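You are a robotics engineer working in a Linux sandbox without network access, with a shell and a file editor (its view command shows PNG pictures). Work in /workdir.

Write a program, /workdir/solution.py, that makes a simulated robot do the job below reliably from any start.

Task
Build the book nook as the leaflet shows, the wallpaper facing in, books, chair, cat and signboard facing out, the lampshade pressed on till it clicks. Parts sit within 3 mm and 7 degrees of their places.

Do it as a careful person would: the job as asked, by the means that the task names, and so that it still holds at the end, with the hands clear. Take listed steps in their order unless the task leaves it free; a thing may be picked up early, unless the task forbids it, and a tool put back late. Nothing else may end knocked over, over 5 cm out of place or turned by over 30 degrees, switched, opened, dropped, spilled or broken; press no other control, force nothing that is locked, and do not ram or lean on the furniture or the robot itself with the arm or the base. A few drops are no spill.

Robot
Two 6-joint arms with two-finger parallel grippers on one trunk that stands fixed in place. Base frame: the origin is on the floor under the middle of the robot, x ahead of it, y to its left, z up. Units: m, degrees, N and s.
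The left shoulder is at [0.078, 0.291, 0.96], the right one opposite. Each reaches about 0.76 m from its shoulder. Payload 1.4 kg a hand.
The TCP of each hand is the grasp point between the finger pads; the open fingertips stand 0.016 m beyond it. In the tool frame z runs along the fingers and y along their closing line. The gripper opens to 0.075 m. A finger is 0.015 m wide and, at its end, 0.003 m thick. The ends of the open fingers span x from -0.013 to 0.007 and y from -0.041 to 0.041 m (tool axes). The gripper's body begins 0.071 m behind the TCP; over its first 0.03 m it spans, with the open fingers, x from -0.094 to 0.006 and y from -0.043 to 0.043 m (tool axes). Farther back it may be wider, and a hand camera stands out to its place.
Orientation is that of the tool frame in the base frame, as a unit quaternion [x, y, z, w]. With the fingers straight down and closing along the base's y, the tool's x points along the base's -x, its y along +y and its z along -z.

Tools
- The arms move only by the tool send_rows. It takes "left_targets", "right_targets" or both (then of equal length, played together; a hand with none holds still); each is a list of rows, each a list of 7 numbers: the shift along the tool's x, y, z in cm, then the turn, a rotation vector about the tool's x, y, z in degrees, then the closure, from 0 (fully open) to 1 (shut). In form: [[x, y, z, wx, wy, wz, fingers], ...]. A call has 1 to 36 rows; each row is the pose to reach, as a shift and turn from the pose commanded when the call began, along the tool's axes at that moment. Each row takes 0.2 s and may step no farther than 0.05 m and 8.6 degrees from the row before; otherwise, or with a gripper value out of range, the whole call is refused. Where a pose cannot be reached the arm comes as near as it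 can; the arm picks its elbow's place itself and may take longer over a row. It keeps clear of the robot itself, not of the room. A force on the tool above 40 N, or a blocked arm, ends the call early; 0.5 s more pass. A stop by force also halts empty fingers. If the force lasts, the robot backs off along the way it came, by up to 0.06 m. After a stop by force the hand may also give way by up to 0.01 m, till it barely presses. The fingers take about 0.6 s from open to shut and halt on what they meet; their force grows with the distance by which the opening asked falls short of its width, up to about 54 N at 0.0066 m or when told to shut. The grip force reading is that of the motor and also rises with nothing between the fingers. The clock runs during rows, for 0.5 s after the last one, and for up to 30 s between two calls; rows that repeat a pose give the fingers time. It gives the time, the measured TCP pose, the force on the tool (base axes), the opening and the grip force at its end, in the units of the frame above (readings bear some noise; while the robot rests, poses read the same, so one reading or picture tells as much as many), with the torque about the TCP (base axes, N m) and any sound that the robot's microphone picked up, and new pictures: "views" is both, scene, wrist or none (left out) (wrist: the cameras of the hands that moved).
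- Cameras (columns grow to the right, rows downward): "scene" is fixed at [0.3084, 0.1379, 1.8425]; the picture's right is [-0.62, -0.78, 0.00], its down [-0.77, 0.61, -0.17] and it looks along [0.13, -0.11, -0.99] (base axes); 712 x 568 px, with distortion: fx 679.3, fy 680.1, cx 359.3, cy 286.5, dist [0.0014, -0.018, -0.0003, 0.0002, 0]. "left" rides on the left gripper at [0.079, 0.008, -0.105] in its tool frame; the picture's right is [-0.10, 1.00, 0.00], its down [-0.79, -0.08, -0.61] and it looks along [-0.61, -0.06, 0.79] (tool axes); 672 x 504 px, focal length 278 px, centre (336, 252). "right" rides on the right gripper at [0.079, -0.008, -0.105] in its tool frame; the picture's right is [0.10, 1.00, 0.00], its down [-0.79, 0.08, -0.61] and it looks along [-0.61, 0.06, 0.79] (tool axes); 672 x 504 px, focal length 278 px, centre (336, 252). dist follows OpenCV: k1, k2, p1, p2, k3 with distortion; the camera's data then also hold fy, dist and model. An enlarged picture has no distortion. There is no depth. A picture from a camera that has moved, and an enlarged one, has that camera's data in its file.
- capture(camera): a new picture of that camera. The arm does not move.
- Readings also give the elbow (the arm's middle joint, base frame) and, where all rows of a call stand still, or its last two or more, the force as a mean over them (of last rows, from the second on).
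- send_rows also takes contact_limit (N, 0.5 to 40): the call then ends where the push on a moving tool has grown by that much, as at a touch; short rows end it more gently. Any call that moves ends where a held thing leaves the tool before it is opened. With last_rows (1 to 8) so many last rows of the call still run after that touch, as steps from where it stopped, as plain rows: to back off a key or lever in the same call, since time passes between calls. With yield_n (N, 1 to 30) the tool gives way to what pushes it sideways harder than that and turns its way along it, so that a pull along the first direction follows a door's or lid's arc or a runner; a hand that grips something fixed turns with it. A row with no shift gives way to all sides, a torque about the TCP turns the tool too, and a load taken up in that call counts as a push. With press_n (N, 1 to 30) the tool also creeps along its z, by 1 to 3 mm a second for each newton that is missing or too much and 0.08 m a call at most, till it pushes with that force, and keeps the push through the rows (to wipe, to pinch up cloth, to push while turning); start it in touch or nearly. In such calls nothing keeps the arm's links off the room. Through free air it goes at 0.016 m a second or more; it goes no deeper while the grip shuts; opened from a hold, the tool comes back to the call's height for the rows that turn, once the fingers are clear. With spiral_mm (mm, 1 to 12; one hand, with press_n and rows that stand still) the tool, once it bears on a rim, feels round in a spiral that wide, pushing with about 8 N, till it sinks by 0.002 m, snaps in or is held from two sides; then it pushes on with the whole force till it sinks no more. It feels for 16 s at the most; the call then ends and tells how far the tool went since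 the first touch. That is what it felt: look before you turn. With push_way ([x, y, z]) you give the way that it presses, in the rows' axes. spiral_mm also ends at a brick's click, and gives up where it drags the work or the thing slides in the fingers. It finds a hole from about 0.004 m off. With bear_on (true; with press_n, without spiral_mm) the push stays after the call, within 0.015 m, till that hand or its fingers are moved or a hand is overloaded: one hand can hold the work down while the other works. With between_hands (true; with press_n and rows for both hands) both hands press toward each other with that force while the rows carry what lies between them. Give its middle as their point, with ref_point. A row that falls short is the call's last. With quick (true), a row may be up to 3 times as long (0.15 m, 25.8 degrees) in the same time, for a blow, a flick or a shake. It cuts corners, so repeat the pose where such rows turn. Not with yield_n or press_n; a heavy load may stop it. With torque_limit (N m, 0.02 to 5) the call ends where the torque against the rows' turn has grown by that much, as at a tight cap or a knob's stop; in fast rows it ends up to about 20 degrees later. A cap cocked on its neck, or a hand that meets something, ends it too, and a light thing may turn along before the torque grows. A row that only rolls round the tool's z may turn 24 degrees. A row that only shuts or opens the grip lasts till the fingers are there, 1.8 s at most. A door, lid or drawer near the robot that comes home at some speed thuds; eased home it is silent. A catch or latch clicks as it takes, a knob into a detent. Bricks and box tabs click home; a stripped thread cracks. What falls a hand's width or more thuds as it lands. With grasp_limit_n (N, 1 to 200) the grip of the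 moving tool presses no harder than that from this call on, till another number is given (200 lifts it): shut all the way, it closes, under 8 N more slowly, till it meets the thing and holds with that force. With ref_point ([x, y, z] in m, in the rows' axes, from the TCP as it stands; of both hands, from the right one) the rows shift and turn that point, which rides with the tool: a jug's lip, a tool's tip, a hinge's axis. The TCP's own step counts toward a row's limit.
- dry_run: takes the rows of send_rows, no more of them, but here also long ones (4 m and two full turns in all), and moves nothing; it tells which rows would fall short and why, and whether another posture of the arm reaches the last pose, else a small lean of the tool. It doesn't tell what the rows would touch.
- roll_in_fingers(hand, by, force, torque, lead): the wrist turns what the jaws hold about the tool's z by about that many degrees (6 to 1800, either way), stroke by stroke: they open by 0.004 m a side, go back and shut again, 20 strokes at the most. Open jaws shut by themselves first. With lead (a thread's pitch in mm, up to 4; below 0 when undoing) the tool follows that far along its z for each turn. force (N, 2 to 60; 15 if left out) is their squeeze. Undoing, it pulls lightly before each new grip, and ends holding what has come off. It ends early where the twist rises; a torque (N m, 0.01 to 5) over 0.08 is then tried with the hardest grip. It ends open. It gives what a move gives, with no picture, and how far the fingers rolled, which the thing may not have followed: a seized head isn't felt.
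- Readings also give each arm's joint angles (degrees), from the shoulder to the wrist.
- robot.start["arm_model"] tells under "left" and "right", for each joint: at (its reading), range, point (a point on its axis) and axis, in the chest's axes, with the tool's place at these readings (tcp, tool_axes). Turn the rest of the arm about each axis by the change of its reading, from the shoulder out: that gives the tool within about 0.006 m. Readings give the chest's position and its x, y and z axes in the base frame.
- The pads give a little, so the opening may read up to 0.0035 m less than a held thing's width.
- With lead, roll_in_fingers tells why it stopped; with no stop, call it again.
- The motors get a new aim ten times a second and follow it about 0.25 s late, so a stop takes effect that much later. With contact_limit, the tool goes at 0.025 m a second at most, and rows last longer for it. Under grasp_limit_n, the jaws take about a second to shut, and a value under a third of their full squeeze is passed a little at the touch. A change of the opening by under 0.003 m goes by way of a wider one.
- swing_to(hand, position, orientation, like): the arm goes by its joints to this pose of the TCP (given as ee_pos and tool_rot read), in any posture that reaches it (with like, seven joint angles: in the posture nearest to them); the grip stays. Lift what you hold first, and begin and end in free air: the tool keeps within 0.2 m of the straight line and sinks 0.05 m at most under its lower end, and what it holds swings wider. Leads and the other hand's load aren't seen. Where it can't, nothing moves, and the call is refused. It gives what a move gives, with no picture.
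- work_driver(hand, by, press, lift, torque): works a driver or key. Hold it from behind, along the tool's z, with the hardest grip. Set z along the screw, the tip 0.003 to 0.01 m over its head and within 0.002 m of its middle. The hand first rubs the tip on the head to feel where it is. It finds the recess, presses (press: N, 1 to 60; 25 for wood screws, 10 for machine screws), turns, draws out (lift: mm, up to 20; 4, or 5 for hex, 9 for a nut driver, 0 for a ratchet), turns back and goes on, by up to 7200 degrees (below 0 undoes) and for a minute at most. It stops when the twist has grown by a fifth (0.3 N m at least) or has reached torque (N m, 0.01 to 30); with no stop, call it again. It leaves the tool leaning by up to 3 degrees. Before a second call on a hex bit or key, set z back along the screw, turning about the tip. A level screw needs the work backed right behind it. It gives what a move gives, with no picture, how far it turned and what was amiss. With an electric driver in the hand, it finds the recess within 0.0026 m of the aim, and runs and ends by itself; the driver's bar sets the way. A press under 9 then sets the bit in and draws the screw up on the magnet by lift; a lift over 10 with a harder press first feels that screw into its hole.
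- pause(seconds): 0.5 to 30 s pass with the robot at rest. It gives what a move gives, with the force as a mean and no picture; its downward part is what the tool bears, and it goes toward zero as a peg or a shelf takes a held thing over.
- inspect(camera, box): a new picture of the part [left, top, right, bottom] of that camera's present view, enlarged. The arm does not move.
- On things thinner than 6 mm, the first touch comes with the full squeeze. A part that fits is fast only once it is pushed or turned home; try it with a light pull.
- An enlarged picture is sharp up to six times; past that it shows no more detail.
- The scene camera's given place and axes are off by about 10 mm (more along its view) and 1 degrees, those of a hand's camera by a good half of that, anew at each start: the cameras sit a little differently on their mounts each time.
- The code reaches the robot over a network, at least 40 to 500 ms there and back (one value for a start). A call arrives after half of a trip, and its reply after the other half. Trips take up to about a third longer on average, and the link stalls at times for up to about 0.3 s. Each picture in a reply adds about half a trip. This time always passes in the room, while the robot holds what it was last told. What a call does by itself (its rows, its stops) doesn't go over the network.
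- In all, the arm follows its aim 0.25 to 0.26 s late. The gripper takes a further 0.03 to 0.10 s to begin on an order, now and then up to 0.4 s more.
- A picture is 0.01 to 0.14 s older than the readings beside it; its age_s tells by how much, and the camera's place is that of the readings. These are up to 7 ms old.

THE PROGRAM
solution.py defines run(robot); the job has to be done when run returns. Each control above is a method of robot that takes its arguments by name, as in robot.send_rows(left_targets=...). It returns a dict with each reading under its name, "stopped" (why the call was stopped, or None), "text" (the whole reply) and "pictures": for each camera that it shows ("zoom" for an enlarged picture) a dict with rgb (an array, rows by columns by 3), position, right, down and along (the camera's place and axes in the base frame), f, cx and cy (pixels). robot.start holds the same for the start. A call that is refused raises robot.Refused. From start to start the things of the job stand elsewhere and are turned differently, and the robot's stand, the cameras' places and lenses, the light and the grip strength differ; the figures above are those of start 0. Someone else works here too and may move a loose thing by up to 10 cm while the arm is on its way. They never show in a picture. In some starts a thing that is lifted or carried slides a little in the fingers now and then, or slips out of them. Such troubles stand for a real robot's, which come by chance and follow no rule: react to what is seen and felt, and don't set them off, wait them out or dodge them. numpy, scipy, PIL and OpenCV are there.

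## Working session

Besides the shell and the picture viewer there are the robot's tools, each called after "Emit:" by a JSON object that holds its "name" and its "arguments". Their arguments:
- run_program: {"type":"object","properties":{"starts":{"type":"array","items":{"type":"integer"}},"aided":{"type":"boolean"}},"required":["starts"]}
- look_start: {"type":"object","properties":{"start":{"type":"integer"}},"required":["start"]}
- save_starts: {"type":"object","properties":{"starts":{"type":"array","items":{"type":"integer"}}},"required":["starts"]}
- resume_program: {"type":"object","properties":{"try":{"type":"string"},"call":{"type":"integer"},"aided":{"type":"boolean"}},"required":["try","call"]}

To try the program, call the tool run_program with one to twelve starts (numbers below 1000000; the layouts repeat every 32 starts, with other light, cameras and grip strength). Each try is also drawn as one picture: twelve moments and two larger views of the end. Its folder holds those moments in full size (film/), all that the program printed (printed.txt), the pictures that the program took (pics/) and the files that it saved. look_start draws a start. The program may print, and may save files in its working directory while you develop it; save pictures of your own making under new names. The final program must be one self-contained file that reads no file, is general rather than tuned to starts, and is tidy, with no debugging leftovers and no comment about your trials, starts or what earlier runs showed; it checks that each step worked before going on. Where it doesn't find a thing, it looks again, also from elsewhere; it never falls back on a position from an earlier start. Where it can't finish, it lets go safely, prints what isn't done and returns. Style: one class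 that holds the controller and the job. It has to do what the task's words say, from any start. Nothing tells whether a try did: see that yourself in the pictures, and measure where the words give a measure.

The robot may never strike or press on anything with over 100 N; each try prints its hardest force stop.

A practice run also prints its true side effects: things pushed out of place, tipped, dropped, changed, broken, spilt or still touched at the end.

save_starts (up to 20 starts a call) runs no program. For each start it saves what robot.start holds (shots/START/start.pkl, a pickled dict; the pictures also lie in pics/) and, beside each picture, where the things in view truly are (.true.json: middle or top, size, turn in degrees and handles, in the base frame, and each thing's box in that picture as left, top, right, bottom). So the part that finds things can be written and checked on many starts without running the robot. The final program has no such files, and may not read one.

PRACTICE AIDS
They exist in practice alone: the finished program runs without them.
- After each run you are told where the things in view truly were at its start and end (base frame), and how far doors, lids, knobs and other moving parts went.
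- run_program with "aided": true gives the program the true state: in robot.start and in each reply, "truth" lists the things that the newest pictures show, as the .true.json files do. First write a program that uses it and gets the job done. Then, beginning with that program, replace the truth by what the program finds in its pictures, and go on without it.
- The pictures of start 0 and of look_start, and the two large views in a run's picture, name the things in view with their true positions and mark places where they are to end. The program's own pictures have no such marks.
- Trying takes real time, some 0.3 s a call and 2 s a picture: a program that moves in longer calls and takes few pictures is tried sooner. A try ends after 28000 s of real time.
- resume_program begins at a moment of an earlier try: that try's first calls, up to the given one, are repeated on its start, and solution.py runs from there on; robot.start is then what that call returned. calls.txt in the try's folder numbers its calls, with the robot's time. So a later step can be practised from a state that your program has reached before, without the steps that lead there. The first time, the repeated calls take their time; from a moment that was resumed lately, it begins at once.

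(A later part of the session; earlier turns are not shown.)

View /workdir/tmp/a.png

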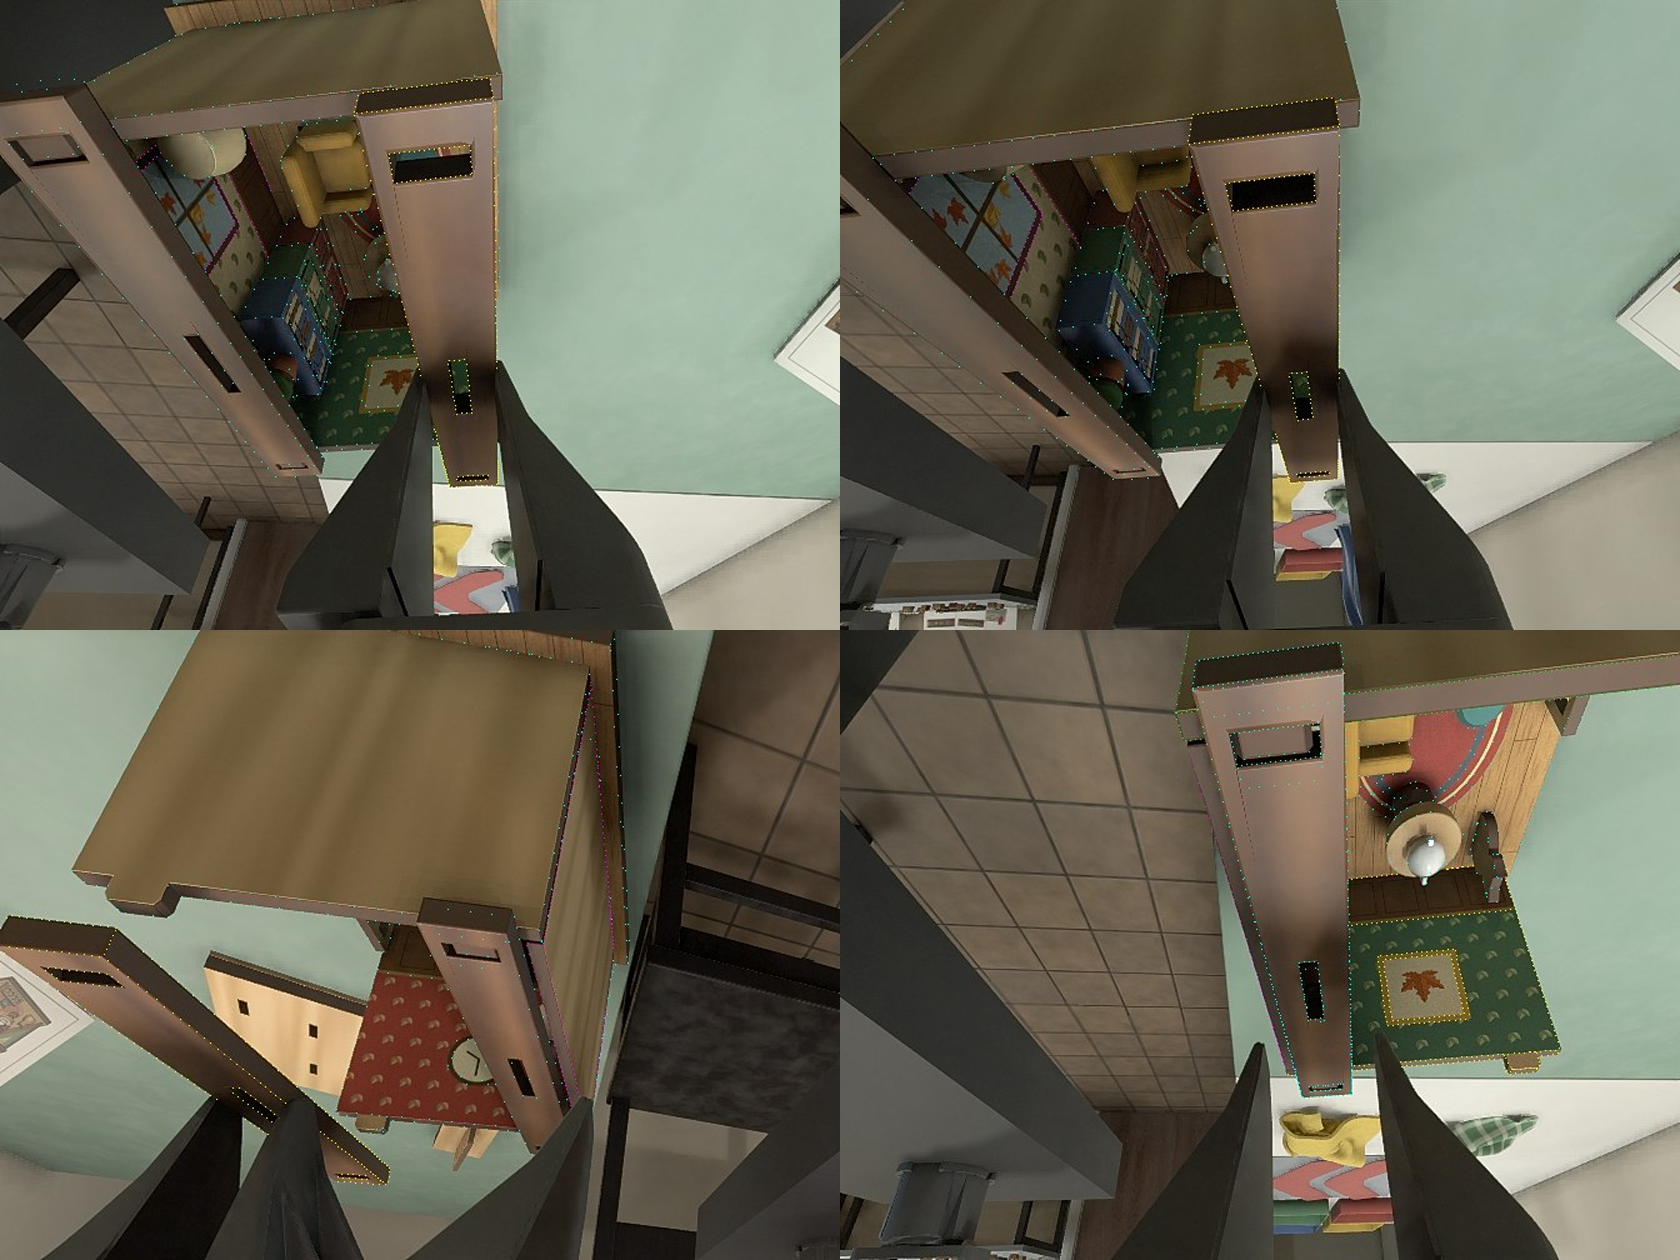

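```bash
cd /workdir && ls && wc -l src/*.py && sed -n 1,440p src/job.py
```

```text
__pycache__
exp
mk.sh
pics
runs
shots
solution.py
src
src_018
src_026
src_027
src_031
src_033
src_034
src_035
src_037
start0
tmp
   231 src/arm.py
   133 src/belief.py
   178 src/eyes.py
    99 src/geom.py
  1194 src/job.py
   274 src/kit.py
   248 src/room.py
   298 src/vision.py
  2655 total


# ---------------------------------------------------------------- the job

SEARCH_ORDER = ["floor", "wall rack", "leaflet", "small rack", "back beam", "front beam", "armchair", "blue shelf",
                "green shelf", "red shelf", "table disc", "lampshade", "teapot", "footstool", "pot plant", "lamp stand",
                "table leg"]
MISTAKES = {"floor": turns(4), "wall rack": turns(4), "small rack": turns(2), "armchair": turns(4), "teapot": turns(12),
            "leaflet": [shift(x * MM) for x in (0, 50, -50, 100, -100, 150, -150)]}
NEARBY = from_vectors(np.array(list(itertools.product((-4, -2, 0, 2, 4), (-4, -2, 0, 2, 4), (0,)))) * MM)
SLACK, PLAY = 5 * MM, np.array([0.5 * MM, 0.5 * MM, 0.2 * MM, 2.5 * RAD, 0.2 * RAD, 0.5 * RAD])
LIKELY, SURE, PLAIN = 0.85, 1.15, 1.3
MOST_STEPS, MOST_TROUBLES, MOST_SLIDES, MOST_RIGHTINGS = 120, 8, 12, 5
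FRONTED = ("leaflet", "wall rack", "small rack")
SIDED = ("red shelf", "green shelf", "blue shelf", "armchair", "teapot")


class Trouble(Exception):
    """A step did not go as planned; perhaps a thing has to be searched for anew."""

    def __init__(self, text, lost=None):
        super().__init__(text)
        self.lost = lost


class Halt(Trouble):
    """An arm stopped short of its aim."""


class BookNook:
    def __init__(self, robot):
        self.robot, self.belief, self.random = robot, Belief(), np.random.default_rng(0)
        self.arms = [Arm(robot.start, side, self.belief) for side in ("left", "right")]
        self.scene = SceneCamera(robot.start, self.belief)
        self.things = {kind.name: Thing(kind, self.belief) for kind in kit()}
        self.floor, self.parts = self.things["floor"], list(self.things.values())[4:]
        self.rack, self.shade, self.mat, self.unsure = self.things["wall rack"], self.things["lampshade"], None, set()
        self.clicked, self.setbacks = False, (Trouble, robot.Refused, ValueError)
        self.site, self.home, self.berth, self.ready, self.leaving = None, None, None, False, False
        self.lost, self.ghosts, self.troubles, self.slides, self.rightings = set(), [], 0, 0, 0

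    # ------------------------------------------------------------ driving the arms

    def send(self, arm, aims, closure=None):
        """Plays rows to these poses, which are given as the motors read them."""
        arm.closure = arm.closure if closure is None else closure
        for first in range(0, len(aims), 36):
            rows = [[*(to_vector(inv(arm.aim) @ aim) * ROW).tolist(), arm.closure] for aim in aims[first:first + 36]]
            reply = self.robot.send_rows(**{arm.side + "_targets": rows})
            arm.note(reply)
            arm.aim, heard = aims[first + len(rows) - 1], reply["text"].partition("heard")[2]
            self.clicked |= arm.load is self.shade and ("snap" in heard or "click" in heard)
            halted = reply["stopped"] or "out of reach" in reply["text"] and "out of reach"
            if halted:
                arm.aim, arm.adrift = arm.forward(arm.angles + arm.lag), True
            if arm.load and arm.gap < max(arm.held_gap - 3 * MM, 1.5 * MM):
                raise Trouble(f"the {arm.load.name} left the hand", arm.load)
            if halted:
                raise Halt(f"the {arm.side} arm stopped: {halted}")

    def swing(self, arm, aim):
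        arm.note(self.robot.swing_to(hand=arm.side, position=aim[:3, 3].tolist(),
                                     orientation=Rotation.from_matrix(aim[:3, :3]).as_quat().tolist()))
        arm.aim, arm.adrift = aim, False

    def play(self, arm, angles, closure=None):
        """Sends rows to these aims of the joints, with more rows where a step is too long."""
        rows, last = [], arm.aim
        for aim in map(arm.forward, np.clip(angles, arm.limits[0] + 0.5 * RAD, arm.limits[1] - 0.5 * RAD)):
            way = to_vector(inv(last) @ aim)
            count = math.ceil(max(np.linalg.norm(way[:3]) / 0.045, np.linalg.norm(way[3:]) / (8.3 * RAD), 1e-6))
            rows += [blend(last, aim, (k + 1) / count) for k in range(count)]
            last = aim
        self.send(arm, rows, closure)

    def go(self, arm, target, step=0.012):
        """A straight move through free air to a true pose."""
        start, here = arm.angles, arm.pose
        way = to_vector(inv(here) @ target)
        shares = eased(2 + math.ceil(max(np.linalg.norm(way[:3]) / step, np.linalg.norm(way[3:]) / (4 * RAD))))
        angles = arm.motor_angles(np.array([blend(here, target, share) for share in np.r_[0, shares]]))
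        self.play(arm, angles + arm.lead(angles[-1], start))
        arm.learn_lag(start)

    def follow(self, arm, states, closure=None):
        """Goes through free air along these states, one in each row."""
        angles = np.r_[[arm.angles], arm.motor_angles(poses_of(states))]
        before = angles[np.maximum(np.arange(len(angles)) - 2, 0)]
        self.play(arm, (angles + arm.lead(angles, before))[1:], closure)
        arm.learn_lag(before[-1])

    def press(self, arm, stations, point, step, yielding=-UP, onward=False):
        """Goes through true poses, each with the force that a point, given in the tool's frame, is to exert.

        A force that is just a number bears down. The joints' friction is allowed for as if the point were yielding
        in this direction. Onward, the push of the last call goes on unbroken.
        """
        poses, forces = ([one] for one in (arm.pressing if onward else (arm.pose, np.zeros(3))))
        for target, force in stations:
            here, felt, force = poses[-1], forces[-1], force if np.ndim(force) else -force * UP
            turned = np.linalg.norm(to_vector(inv(here) @ target)[3:])
            count = math.ceil(max(math.dist(apply(here, point), apply(target, point)) / step, 0.06 * turned / step,
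                                  np.abs((force - felt) / (0.5, 0.5, 3)).max(), 1))
            poses += [blend(here, target, (k + 1) / count) for k in range(count)]
            forces += [felt + (force - felt) * (k + 1) / count for k in range(count)]
        angles, farther = (arm.motor_angles(shift(*yielding * far) @ np.array(poses)) for far in (0, 1.5 * MM))
        rows = np.arange(len(angles))
        ways = angles[np.maximum(rows, 2).clip(0, rows[-1])] - angles[np.maximum(rows - 2, 0)]
        ways += (farther - angles) * np.any(forces, axis=1)[:, None]
        arm.pressing = poses[-1], forces[-1]
        self.play(arm, (angles + arm.lead(ways, 0) + [arm.bend(q, force, point) for q, force in zip(angles, forces)])[onward:])
        self.belief.fade(arm.side + " slop", np.full(6, 0.7), np.full(6, 0.06 * RAD))

    def relax(self, arm):
        """Takes back all push but a little downward, so that the hand stays where it is when it lets go."""
        aim, slack = arm.solve(arm.aim)[0], arm.angles + arm.lag + arm.bend(arm.angles, -0.8 * UP, TIP)
        self.play(arm, [(aim + slack) / 2, slack])

    def set_gap(self, arm, gap):
        self.send(arm, [arm.aim], float(np.clip(1 - gap / OPEN, 0, 1)))

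    # ------------------------------------------------------------ seeing

    def bodies(self, without=()):
        return [thing.body for thing in self.things.values() if thing.known and thing not in without] + [ROBOT_STAND]

    def with_load(self, thing):
        return [thing] + [part for part in self.parts if part.parent is thing]

    def wobbly(self, board):
        """The walls on a board that can lean in their slots: all but those that a beam ties together."""
        tied = [name for part in self.parts if part.seated for name in part.kind.on]
        return [part for part in self.with_load(board)[1:] if part.name.endswith("wall") and part.name not in tied]

    def free_arms(self):
        return [arm for arm in self.arms if not arm.load]

    def obstacles(self, arm):
        """All that a hand must keep clear of on its way. An arm that holds something fences off its whole side."""
        return self.bodies([arm.load]) + self.ghosts + [other.fence for other in self.arms if other is not arm and other.load]

    def limbs(self, eye):
        """What of the robot may hide things from a camera."""
        hands = [body for arm in self.arms for body in arm.bodies]
        return hands + [arm.links(arm.angles) for arm in self.arms if eye is self.scene]

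    def picture(self, eye, points=None, rim=12):
        """A new view, enlarged to these points."""
        eye.lens.pose, low, high = eye.camera, np.zeros(2), eye.lens.size
        if points is not None:
            pixels = eye.lens.project(points)
            low, high = np.maximum(pixels.min(0) - rim, 0), np.minimum(pixels.max(0) + rim, eye.lens.size)
        half = np.clip(((high - low) / eye.lens.size).max(), 1 / 5, 1) * eye.lens.size / 2
        middle = np.clip((low + high) / 2, half, eye.lens.size - half)
        reply = self.robot.inspect(camera=eye.side, box=[int(v) for v in np.r_[middle - half, middle + half]])
        picture = reply["pictures"]["zoom"]
        if eye.balance is None:
            eye.balance = mat_balance(picture["rgb"])
        return View(picture, eye.camera, eye.balance)

    def expected(self, eye, thing):
        """Derivative and covariance of a thing's pose as this camera sees it."""
        _, slope = self.belief.linear(lambda: inv(eye.camera) @ thing.pose, eye.eye_keys + thing.keys)
        return slope, self.belief.variance(slope) + np.diag(spread(0.1, 0.1, 0.05, 0.05) ** 2)

    def outline(self, eye, *things):
        """Points that a picture must take in to show these things wherever they may be."""
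        points = []
        for thing in things:
            slack = 2.5 * np.sqrt(np.diag(self.expected(eye, thing)[1])[:3].max()) + 2 * MM
            middle = (thing.shape.low + thing.shape.high) / 2
            points.append(apply(thing.pose, thing.shape.corners + slack * np.sign(thing.shape.corners - middle)))
        return np.concatenate(points)

    def fit(self, eye, view, thing, more=np.zeros(6), apart=()):
        """Lays a thing and its load onto a view, within what is known of its place and this much more."""
        view.pose, group = eye.camera, [one for one in self.with_load(thing) if one not in apart]
        prior = self.expected(eye, thing)[1] + as_root(more) @ as_root(more).T
        bodies = [one.body for one in group]
        fit = Fit(view, bodies, prior, in_line(view.eye, bodies, self.bodies(group) + self.limbs(eye)) + [BACKDROP])
        return fit.search(int(np.clip(3 * blur_of(view, bodies, prior), 6, 90)))

    def colour(self, eye, view, thing, motion):
        """How well the colours in a view agree with a thing after this motion; at most 0.6."""
        group = self.with_load(thing)
        colours = Colours(view, in_line(view.eye, [thing.body], self.bodies(group) + self.limbs(eye)))
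        return min(colours.scores([Body(one.shape, motion @ one.pose) for one in group], count=250)[0][0], 0.6)

    def accept(self, eye, view, thing, fit):
        """Learns from a fit. A hand's camera always sees the held part alike, so its size there counts for little."""
        error = (0.4 if thing.parent is eye else 0.12) * MM
        self.belief.learn(self.expected(eye, thing)[0], *with_model_error(fit, view.eye, thing.body, error))

    def match(self, eye, view, thing, wider, enough, apart=()):
        """Finds a thing in a view and learns from it. If it is not where expected, the wider spreads are tried."""
        best, used = self.fit(eye, view, thing, apart=apart), np.zeros(6)
        for more in wider:
            if best.support < (0.9 if thing.parent is eye else 0.8):
                fit = self.fit(eye, view, thing, more, apart)
                if fit.support > best.support + 0.08:
                    best, used = fit, more
        plain = best.support >= enough - 0.15 * (thing is self.floor and best.count > 300)
        if best.count < 25 or not plain and best.support + self.colour(eye, view, thing, best.motion) < max(enough, 0.6) + 0.2:
            return False
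        thing.loosen(used)
        self.accept(eye, view, thing, best)
        return True

    def see(self, eye, view, thing, *wider, enough=0.6):
        """Finds a thing with all that stands on it; walls that may lean in their slots are found on their own."""
        walls = self.wobbly(thing)
        found = thing is self.floor and walls and self.match(eye, view, thing, wider, enough, walls)
        for wall in walls:
            self.match(eye, view, wall, [PLAY], 0.75)
        return found or self.match(eye, view, thing, wider, enough)

    def bearing(self, eye, thing, at):
        """What the colours in a view tell of a thing's pose: its direction and, roughly, its turn."""
        sight, size = unit(apply(inv(at), eye.camera[:3, 3])), np.ptp(thing.shape.corners, axis=0).max()
        information = np.zeros((6, 6))
        information[:3, :3] = (np.eye(3) - np.outer(sight, sight)) / (2 * MM + 0.02 * size) ** 2
        information[5, 5] = 1 / (2 * RAD + 5 * MM / size) ** 2
        return information

    def assume(self, eye, thing, at):
        """Takes a thing to stand on the table where this camera seems to show it."""
        thing.put(None, at, spread(100, 0.3, 0.05, 30 if thing.kind.symmetry else 0.05))
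        self.belief.learn(self.expected(eye, thing)[0], self.bearing(eye, thing, at), np.zeros(6))

    def recognise(self, eye, view, thing, at, trust=0.0, mistakes=None):
        """How well a view shows a thing near this pose, or off it by a likely mistake, and its pose there.

        Trust favours the given pose. In doubt, the leaflet and the racks face the robot, for whom they were set out.
        """
        found = []
        for k, mistake in enumerate(MISTAKES.get(thing.name, turns(1)) if mistakes is None else mistakes):
            self.assume(eye, thing, at @ mistake)
            fit = self.fit(eye, view, thing)
            there = fit.motion @ thing.pose
            place = view.on_level(view.project(there[:3, 3]), at[2, 3])
            merit = (fit.count > 25) * (fit.support + self.colour(eye, view, thing, fit.motion))
            merit += trust * (k == 0) - 0.2 * (thing.name in FRONTED and there[0, 1] < 0.5)
            found.append((merit, upright(*place, yaw_of(there))))
        thing.local = None
        return max(found, key=lambda entry: entry[0])

    def find(self, thing, eye, view):
        """Searches a whole view for a loose thing by its colours, and makes sure of it in enlarged views."""
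        thing.local, view.pose = None, eye.camera
        group = [Body(one.shape, np.eye(4) if one is thing else one.relative) for one in self.with_load(thing)]
        colours, tried = Colours(view, self.bodies() + self.limbs(eye)), []
        for score, at in colours.search(group, thing.kind.symmetry, bounds(self.mat)):
            if score > 0.2 and not any(merit > PLAIN for merit, *_ in tried):
                self.assume(eye, thing, at)
                zoom = self.picture(eye, self.outline(eye, *self.with_load(thing)))
                tried.append((*self.recognise(eye, zoom, thing, at), zoom))
        merit, at, zoom = max(tried, key=lambda entry: entry[0], default=(0, None, None))
        if tried and merit <= SURE and thing.kind.symmetry:
            _, likeliest, its_zoom = tried[0]
            again = *self.recognise(eye, its_zoom, thing, likeliest, mistakes=turns(24)), its_zoom
            merit, at, zoom = again if again[0] > SURE else (merit, at, zoom)
        if merit > (LIKELY if eye is self.scene else SURE):
            self.assume(eye, thing, at)
            self.see(eye, zoom, thing, enough=0.3)
            self.unsure |= {thing.name} & set(SIDED)
        return thing.known

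    def survey(self):
        """Finds with the fixed camera all that it shows."""
        view = self.picture(self.scene)
        self.mat = outline_of_mat(view)
        for thing in self.things.values():
            thing.local = None
        for name, (rack, x, y) in RACKED.items():
            self.things[name].put(self.things[rack], shift(x * MM, y * MM), spread(0.4, 0.2, 0.5, 0.3))
        for name in SEARCH_ORDER:
            self.find(self.things[name], self.scene, view)

    def see_fingers(self, arm):
        """Finds where the hand's camera truly sits from the open fingers in its picture."""
        body = arm.bodies[0]
        view = self.picture(arm, apply(body.pose, grid((-10, 10), (-55, 55), (-35, 28), pitch=200)))
        slope = self.belief.linear(lambda: inv(arm.camera) @ arm.pose, arm.eye_keys)[1]
        fit = Fit(view, [body], self.belief.variance(slope) + np.diag(spread(0.3, 0.3, 0.1, 0.1) ** 2)).search(60)
        if fit.support > 0.6:
            weaken = np.linalg.inv(np.eye(6) + fit.evidence @ np.diag(spread(0.5, 0.5, 1.5, 1.5) ** 2))
            self.belief.learn(slope, weaken @ fit.evidence, weaken @ (fit.evidence + fit.prior) @ fit.vector)
        return fit.support > 0.6

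    def viewpoints(self, arm, middle, ground):
        """Poses near a point that the empty hand can take at ease, well above this height."""
        states = np.r_[middle[:2], ground, math.atan2(*(middle - arm.base)[1::-1]), 0] + self.random.uniform(
            (-0.3, -0.28, 0.04, -1.9, -0.3), (0.15, 0.28, 0.2, 1.9, 0.8), (6000, 5))
        poses = poses_of(states)
        _, joints, stretch = arm.solve(poses)
        poses = poses[(joints > 8 * RAD) & (stretch > 15 * MM) & (states[:, 0] > 0.25)][:900]
        return poses[Room(self.obstacles(arm), ground).clearance(poses, self.hand_cloud(arm, OPEN)) > 0.025]

    def shown(self, arm, poses, points, room):
        """For each pose of the hand and each point, whether the hand's camera would show it."""
        cameras = poses @ arm.mount
        x, y, z = np.einsum("nji,nkj->ink", cameras[:, :3, :3], points - cameras[:, None, :3, 3])
        shown = (np.abs(x) < 0.8 * z) & (y < -0.12 * z) & (y > -0.7 * z)
        i, k = np.nonzero(shown)
        shown[i, k] = room.in_sight(cameras[i, :3, 3], points[k])
        return shown

    def calibrate(self, arm):
        """Learns an arm's errors from views of the floor plate out of very different postures."""
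        middle = self.floor.pose[:3, 3]
        poses = self.viewpoints(arm, middle, TABLE_Z + 0.14)
        poses = poses[self.shown(arm, poses, middle[None], Room(self.bodies([self.floor])))[:, 0]]
        distance = np.linalg.norm((poses @ arm.mount)[:, :3, 3] - middle, axis=1)
        poses = poses[distance < np.percentile(distance, 70)]
        q, chosen, fingers, views = arm.solve(poses)[0], [], False, 0
        for _ in range(5):
            apart = np.linalg.norm((q[:, None] - q[chosen]) * (3, 2, 1.5, 1.5, 1.5, 0.7), axis=2).min(1, initial=9)
            chosen.append(int(np.argmax(apart)))
        for k in sorted(chosen, key=lambda k: q[k, 5]):
            self.travel(arm, poses[k], OPEN)
            view = self.picture(arm, self.outline(arm, self.floor) if views else None)
            fingers = fingers or self.see_fingers(arm)
            self.glimpse(arm, view, self.floor)
            views += self.see(arm, view, self.floor)
        return fingers and views >= 3

    def glimpse(self, eye, view, thing):
        """Learns from the colours alone where a view shows a thing, if that is only roughly known."""
        view.pose = eye.camera
        slope, covariance = self.expected(eye, thing)
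        if blur_of(view, [thing.body], covariance) > 12:
            colours = Colours(view, self.limbs(eye))
            score, at = colours.align([Body(thing.shape, np.eye(4))], thing.pose, 2 * covariance, 1600, 9)
            information = self.bearing(eye, thing, at) + np.diag(spread(10, 10, 3, 3) ** -2.0)
            if score > 0.3:
                self.belief.learn(slope, information, information @ to_vector(inv(thing.pose) @ at))

    def face(self, part):
        """Takes a free hand to where its camera sees a part well from before or behind, and tells which."""
        low, high = part.shape.low, part.shape.high
        middle, room = apply(part.pose, (0, 0, high[2] / 2)), Room(self.bodies([part]))
        faces, options = apply(part.pose, [(0, low[1], high[2] / 2), (0, high[1], high[2] / 2)]), []
        for arm in self.free_arms():
            poses = self.viewpoints(arm, middle, TABLE_Z + 0.03)
            sight = (poses @ arm.mount)[:, :3, 3] - middle
            facing = unit(sight) @ part.pose[:3, 1]
            shown = self.shown(arm, poses, faces, room)[np.arange(len(poses)), np.int32(facing > 0)]
            merit = shown * np.minimum(np.abs(facing), 0.6) / np.maximum(np.linalg.norm(sight, axis=1), 0.17)
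            options += [(merit[k], arm, poses[k]) for k in np.argsort(-merit)[:3] if merit[k]]
        for _, arm, target in sorted(options, key=lambda option: -option[0]):
            if self.way(arm, state_of(target, arm), OPEN) is not None:
                self.travel(arm, target, OPEN)
                return arm
        return None

    def examine(self, part):
        """Tells from close by which way a part faces."""
        arm = self.face(part)
        if not arm:
            raise Trouble(f"the {part.name} cannot be seen from close by", part)
        view = self.picture(arm, self.outline(arm, part), 25)
        merit, at = self.recognise(arm, view, part, part.pose, 0.06)
        self.assume(arm, part, at)
        if merit < 0.75:
            raise Trouble(f"the {part.name} is not where it was", part)
        self.see(arm, view, part, enough=0.3)
        if part.name.endswith("shelf") and not books_in_front(view, part.pose):
            self.assume(arm, part, part.pose @ turn(2, math.pi))
            self.see(arm, view, part, enough=0.3)
        self.unsure.discard(part.name)

    def review(self):
        """Makes sure with the fixed camera that the loose things stand where they are believed to, or finds them anew."""
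        self.park(*self.arms)
        view = self.picture(self.scene)
        loose = [thing for thing in self.things.values() if not thing.parent and not thing.seated]
        for thing in [thing for thing in loose if thing.known]:
            group = self.with_load(thing)
            score, seen = Colours(view, self.bodies(group) + self.limbs(self.scene)).scores([one.body for one in group], NEARBY)
            if thing in self.lost or seen.mean() > 0.5 and score.max() < 0.22:
                self.ghosts += [one.body for one in group]
                thing.local = None
        self.lost = set()
        missing = [thing for thing in map(self.things.get, SEARCH_ORDER) if thing.local is None]
        self.explore([thing for thing in missing if not self.find(thing, self.scene, view)], view)
        self.ghosts = [body for body in self.ghosts if not self.things[body.name].known]

    def explore(self, missing, view):
        """Searches with the hands' cameras, first where the fixed camera does not see."""
        if not missing:
            return
        spots = np.stack(np.meshgrid(np.arange(0.25, 0.8, 0.04), np.arange(-0.6, 0.75, 0.04), TABLE_Z + 0.01), -1).reshape(-1, 3)
        room = Room(self.bodies())
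        spots = spots[(inside(bounds(self.mat), spots) > -0.03) & room.in_sight(spots + UP, spots)]
        hidden = np.isfinite(cast(view.eye, unit(spots - view.eye), self.bodies() + self.limbs(self.scene))[0])
        wanted = np.where(hidden | ~view.inside(view.project(spots), 10), 1.0, 0.05)
        for ghost in [ghost for ghost in self.ghosts if self.things[ghost.name] in missing]:
            wanted[np.linalg.norm(spots[:, :2] - ghost.pose[:2, 3], axis=1) < 0.13] *= 10
        options = [(arm, self.viewpoints(arm, arm.base + (0.45, 0, 0), TABLE_Z + 0.12)[:150]) for arm in self.free_arms()]
        shown = [self.shown(arm, poses, spots, room) & (np.linalg.norm(spots - poses[:, None, :3, 3], axis=2) < 0.38)
                 for arm, poses in options]
        for _ in range(8):
            side = int(np.argmax([(some @ wanted).max() for some in shown]))
            (arm, poses), k = options[side], np.argmax(shown[side] @ wanted)
            wanted[shown[side][k]] *= 0.02
            self.travel(arm, poses[k], OPEN)
            view = self.picture(arm)
            missing = [thing for thing in missing if not self.find(thing, arm, view)]
            if not missing:
                return

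    def get_to_know(self):
        """Finds all things, and the errors of the arms and cameras."""
        for arm in self.arms:
            self.swing(arm, tool_pose(arm.base + (0.22, arm.base[1] / 3, 0.06), arm.base[1], 0.1))
            self.move(arm, arm.rest, OPEN)
        for _ in range(3):
            self.survey()
            if self.floor.known:
                before = inv(self.scene.camera) @ self.floor.pose
                learnt = all([self.calibrate(arm) for arm in self.arms])
                self.park(*self.arms)
                view = self.picture(self.scene, self.outline(self.scene, self.floor))
                fit = self.fit(self.scene, view, self.floor, spread(3, 0, 0, 1))
                after = fit.motion @ self.floor.pose
                moved = view.project(apply(after, self.floor.shape.corners)) - view.project(
                    apply(self.scene.camera @ before, self.floor.shape.corners))
                if learnt and fit.support > 0.6 and np.abs(moved).max() < 5:
                    self.mat = outline_of_mat(self.picture(self.scene))
                    return self.review()
            for eye in self.arms + [self.scene]:
                eye.forget()
        raise Trouble("the floor plate cannot be seen well enough")

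    # ------------------------------------------------------------ planning

    def seat(self, part):
        """Where a part belongs: its place on the floor plate, shifted with the parts that carry it."""
        under = [self.things[name] for name in part.kind.on]
        shifts = [apply(one.relative @ inv(one.kind.seat), (*one.kind.seat[:2, 3], part.kind.seat[2, 3])) - one.kind.seat[:3, 3]
```

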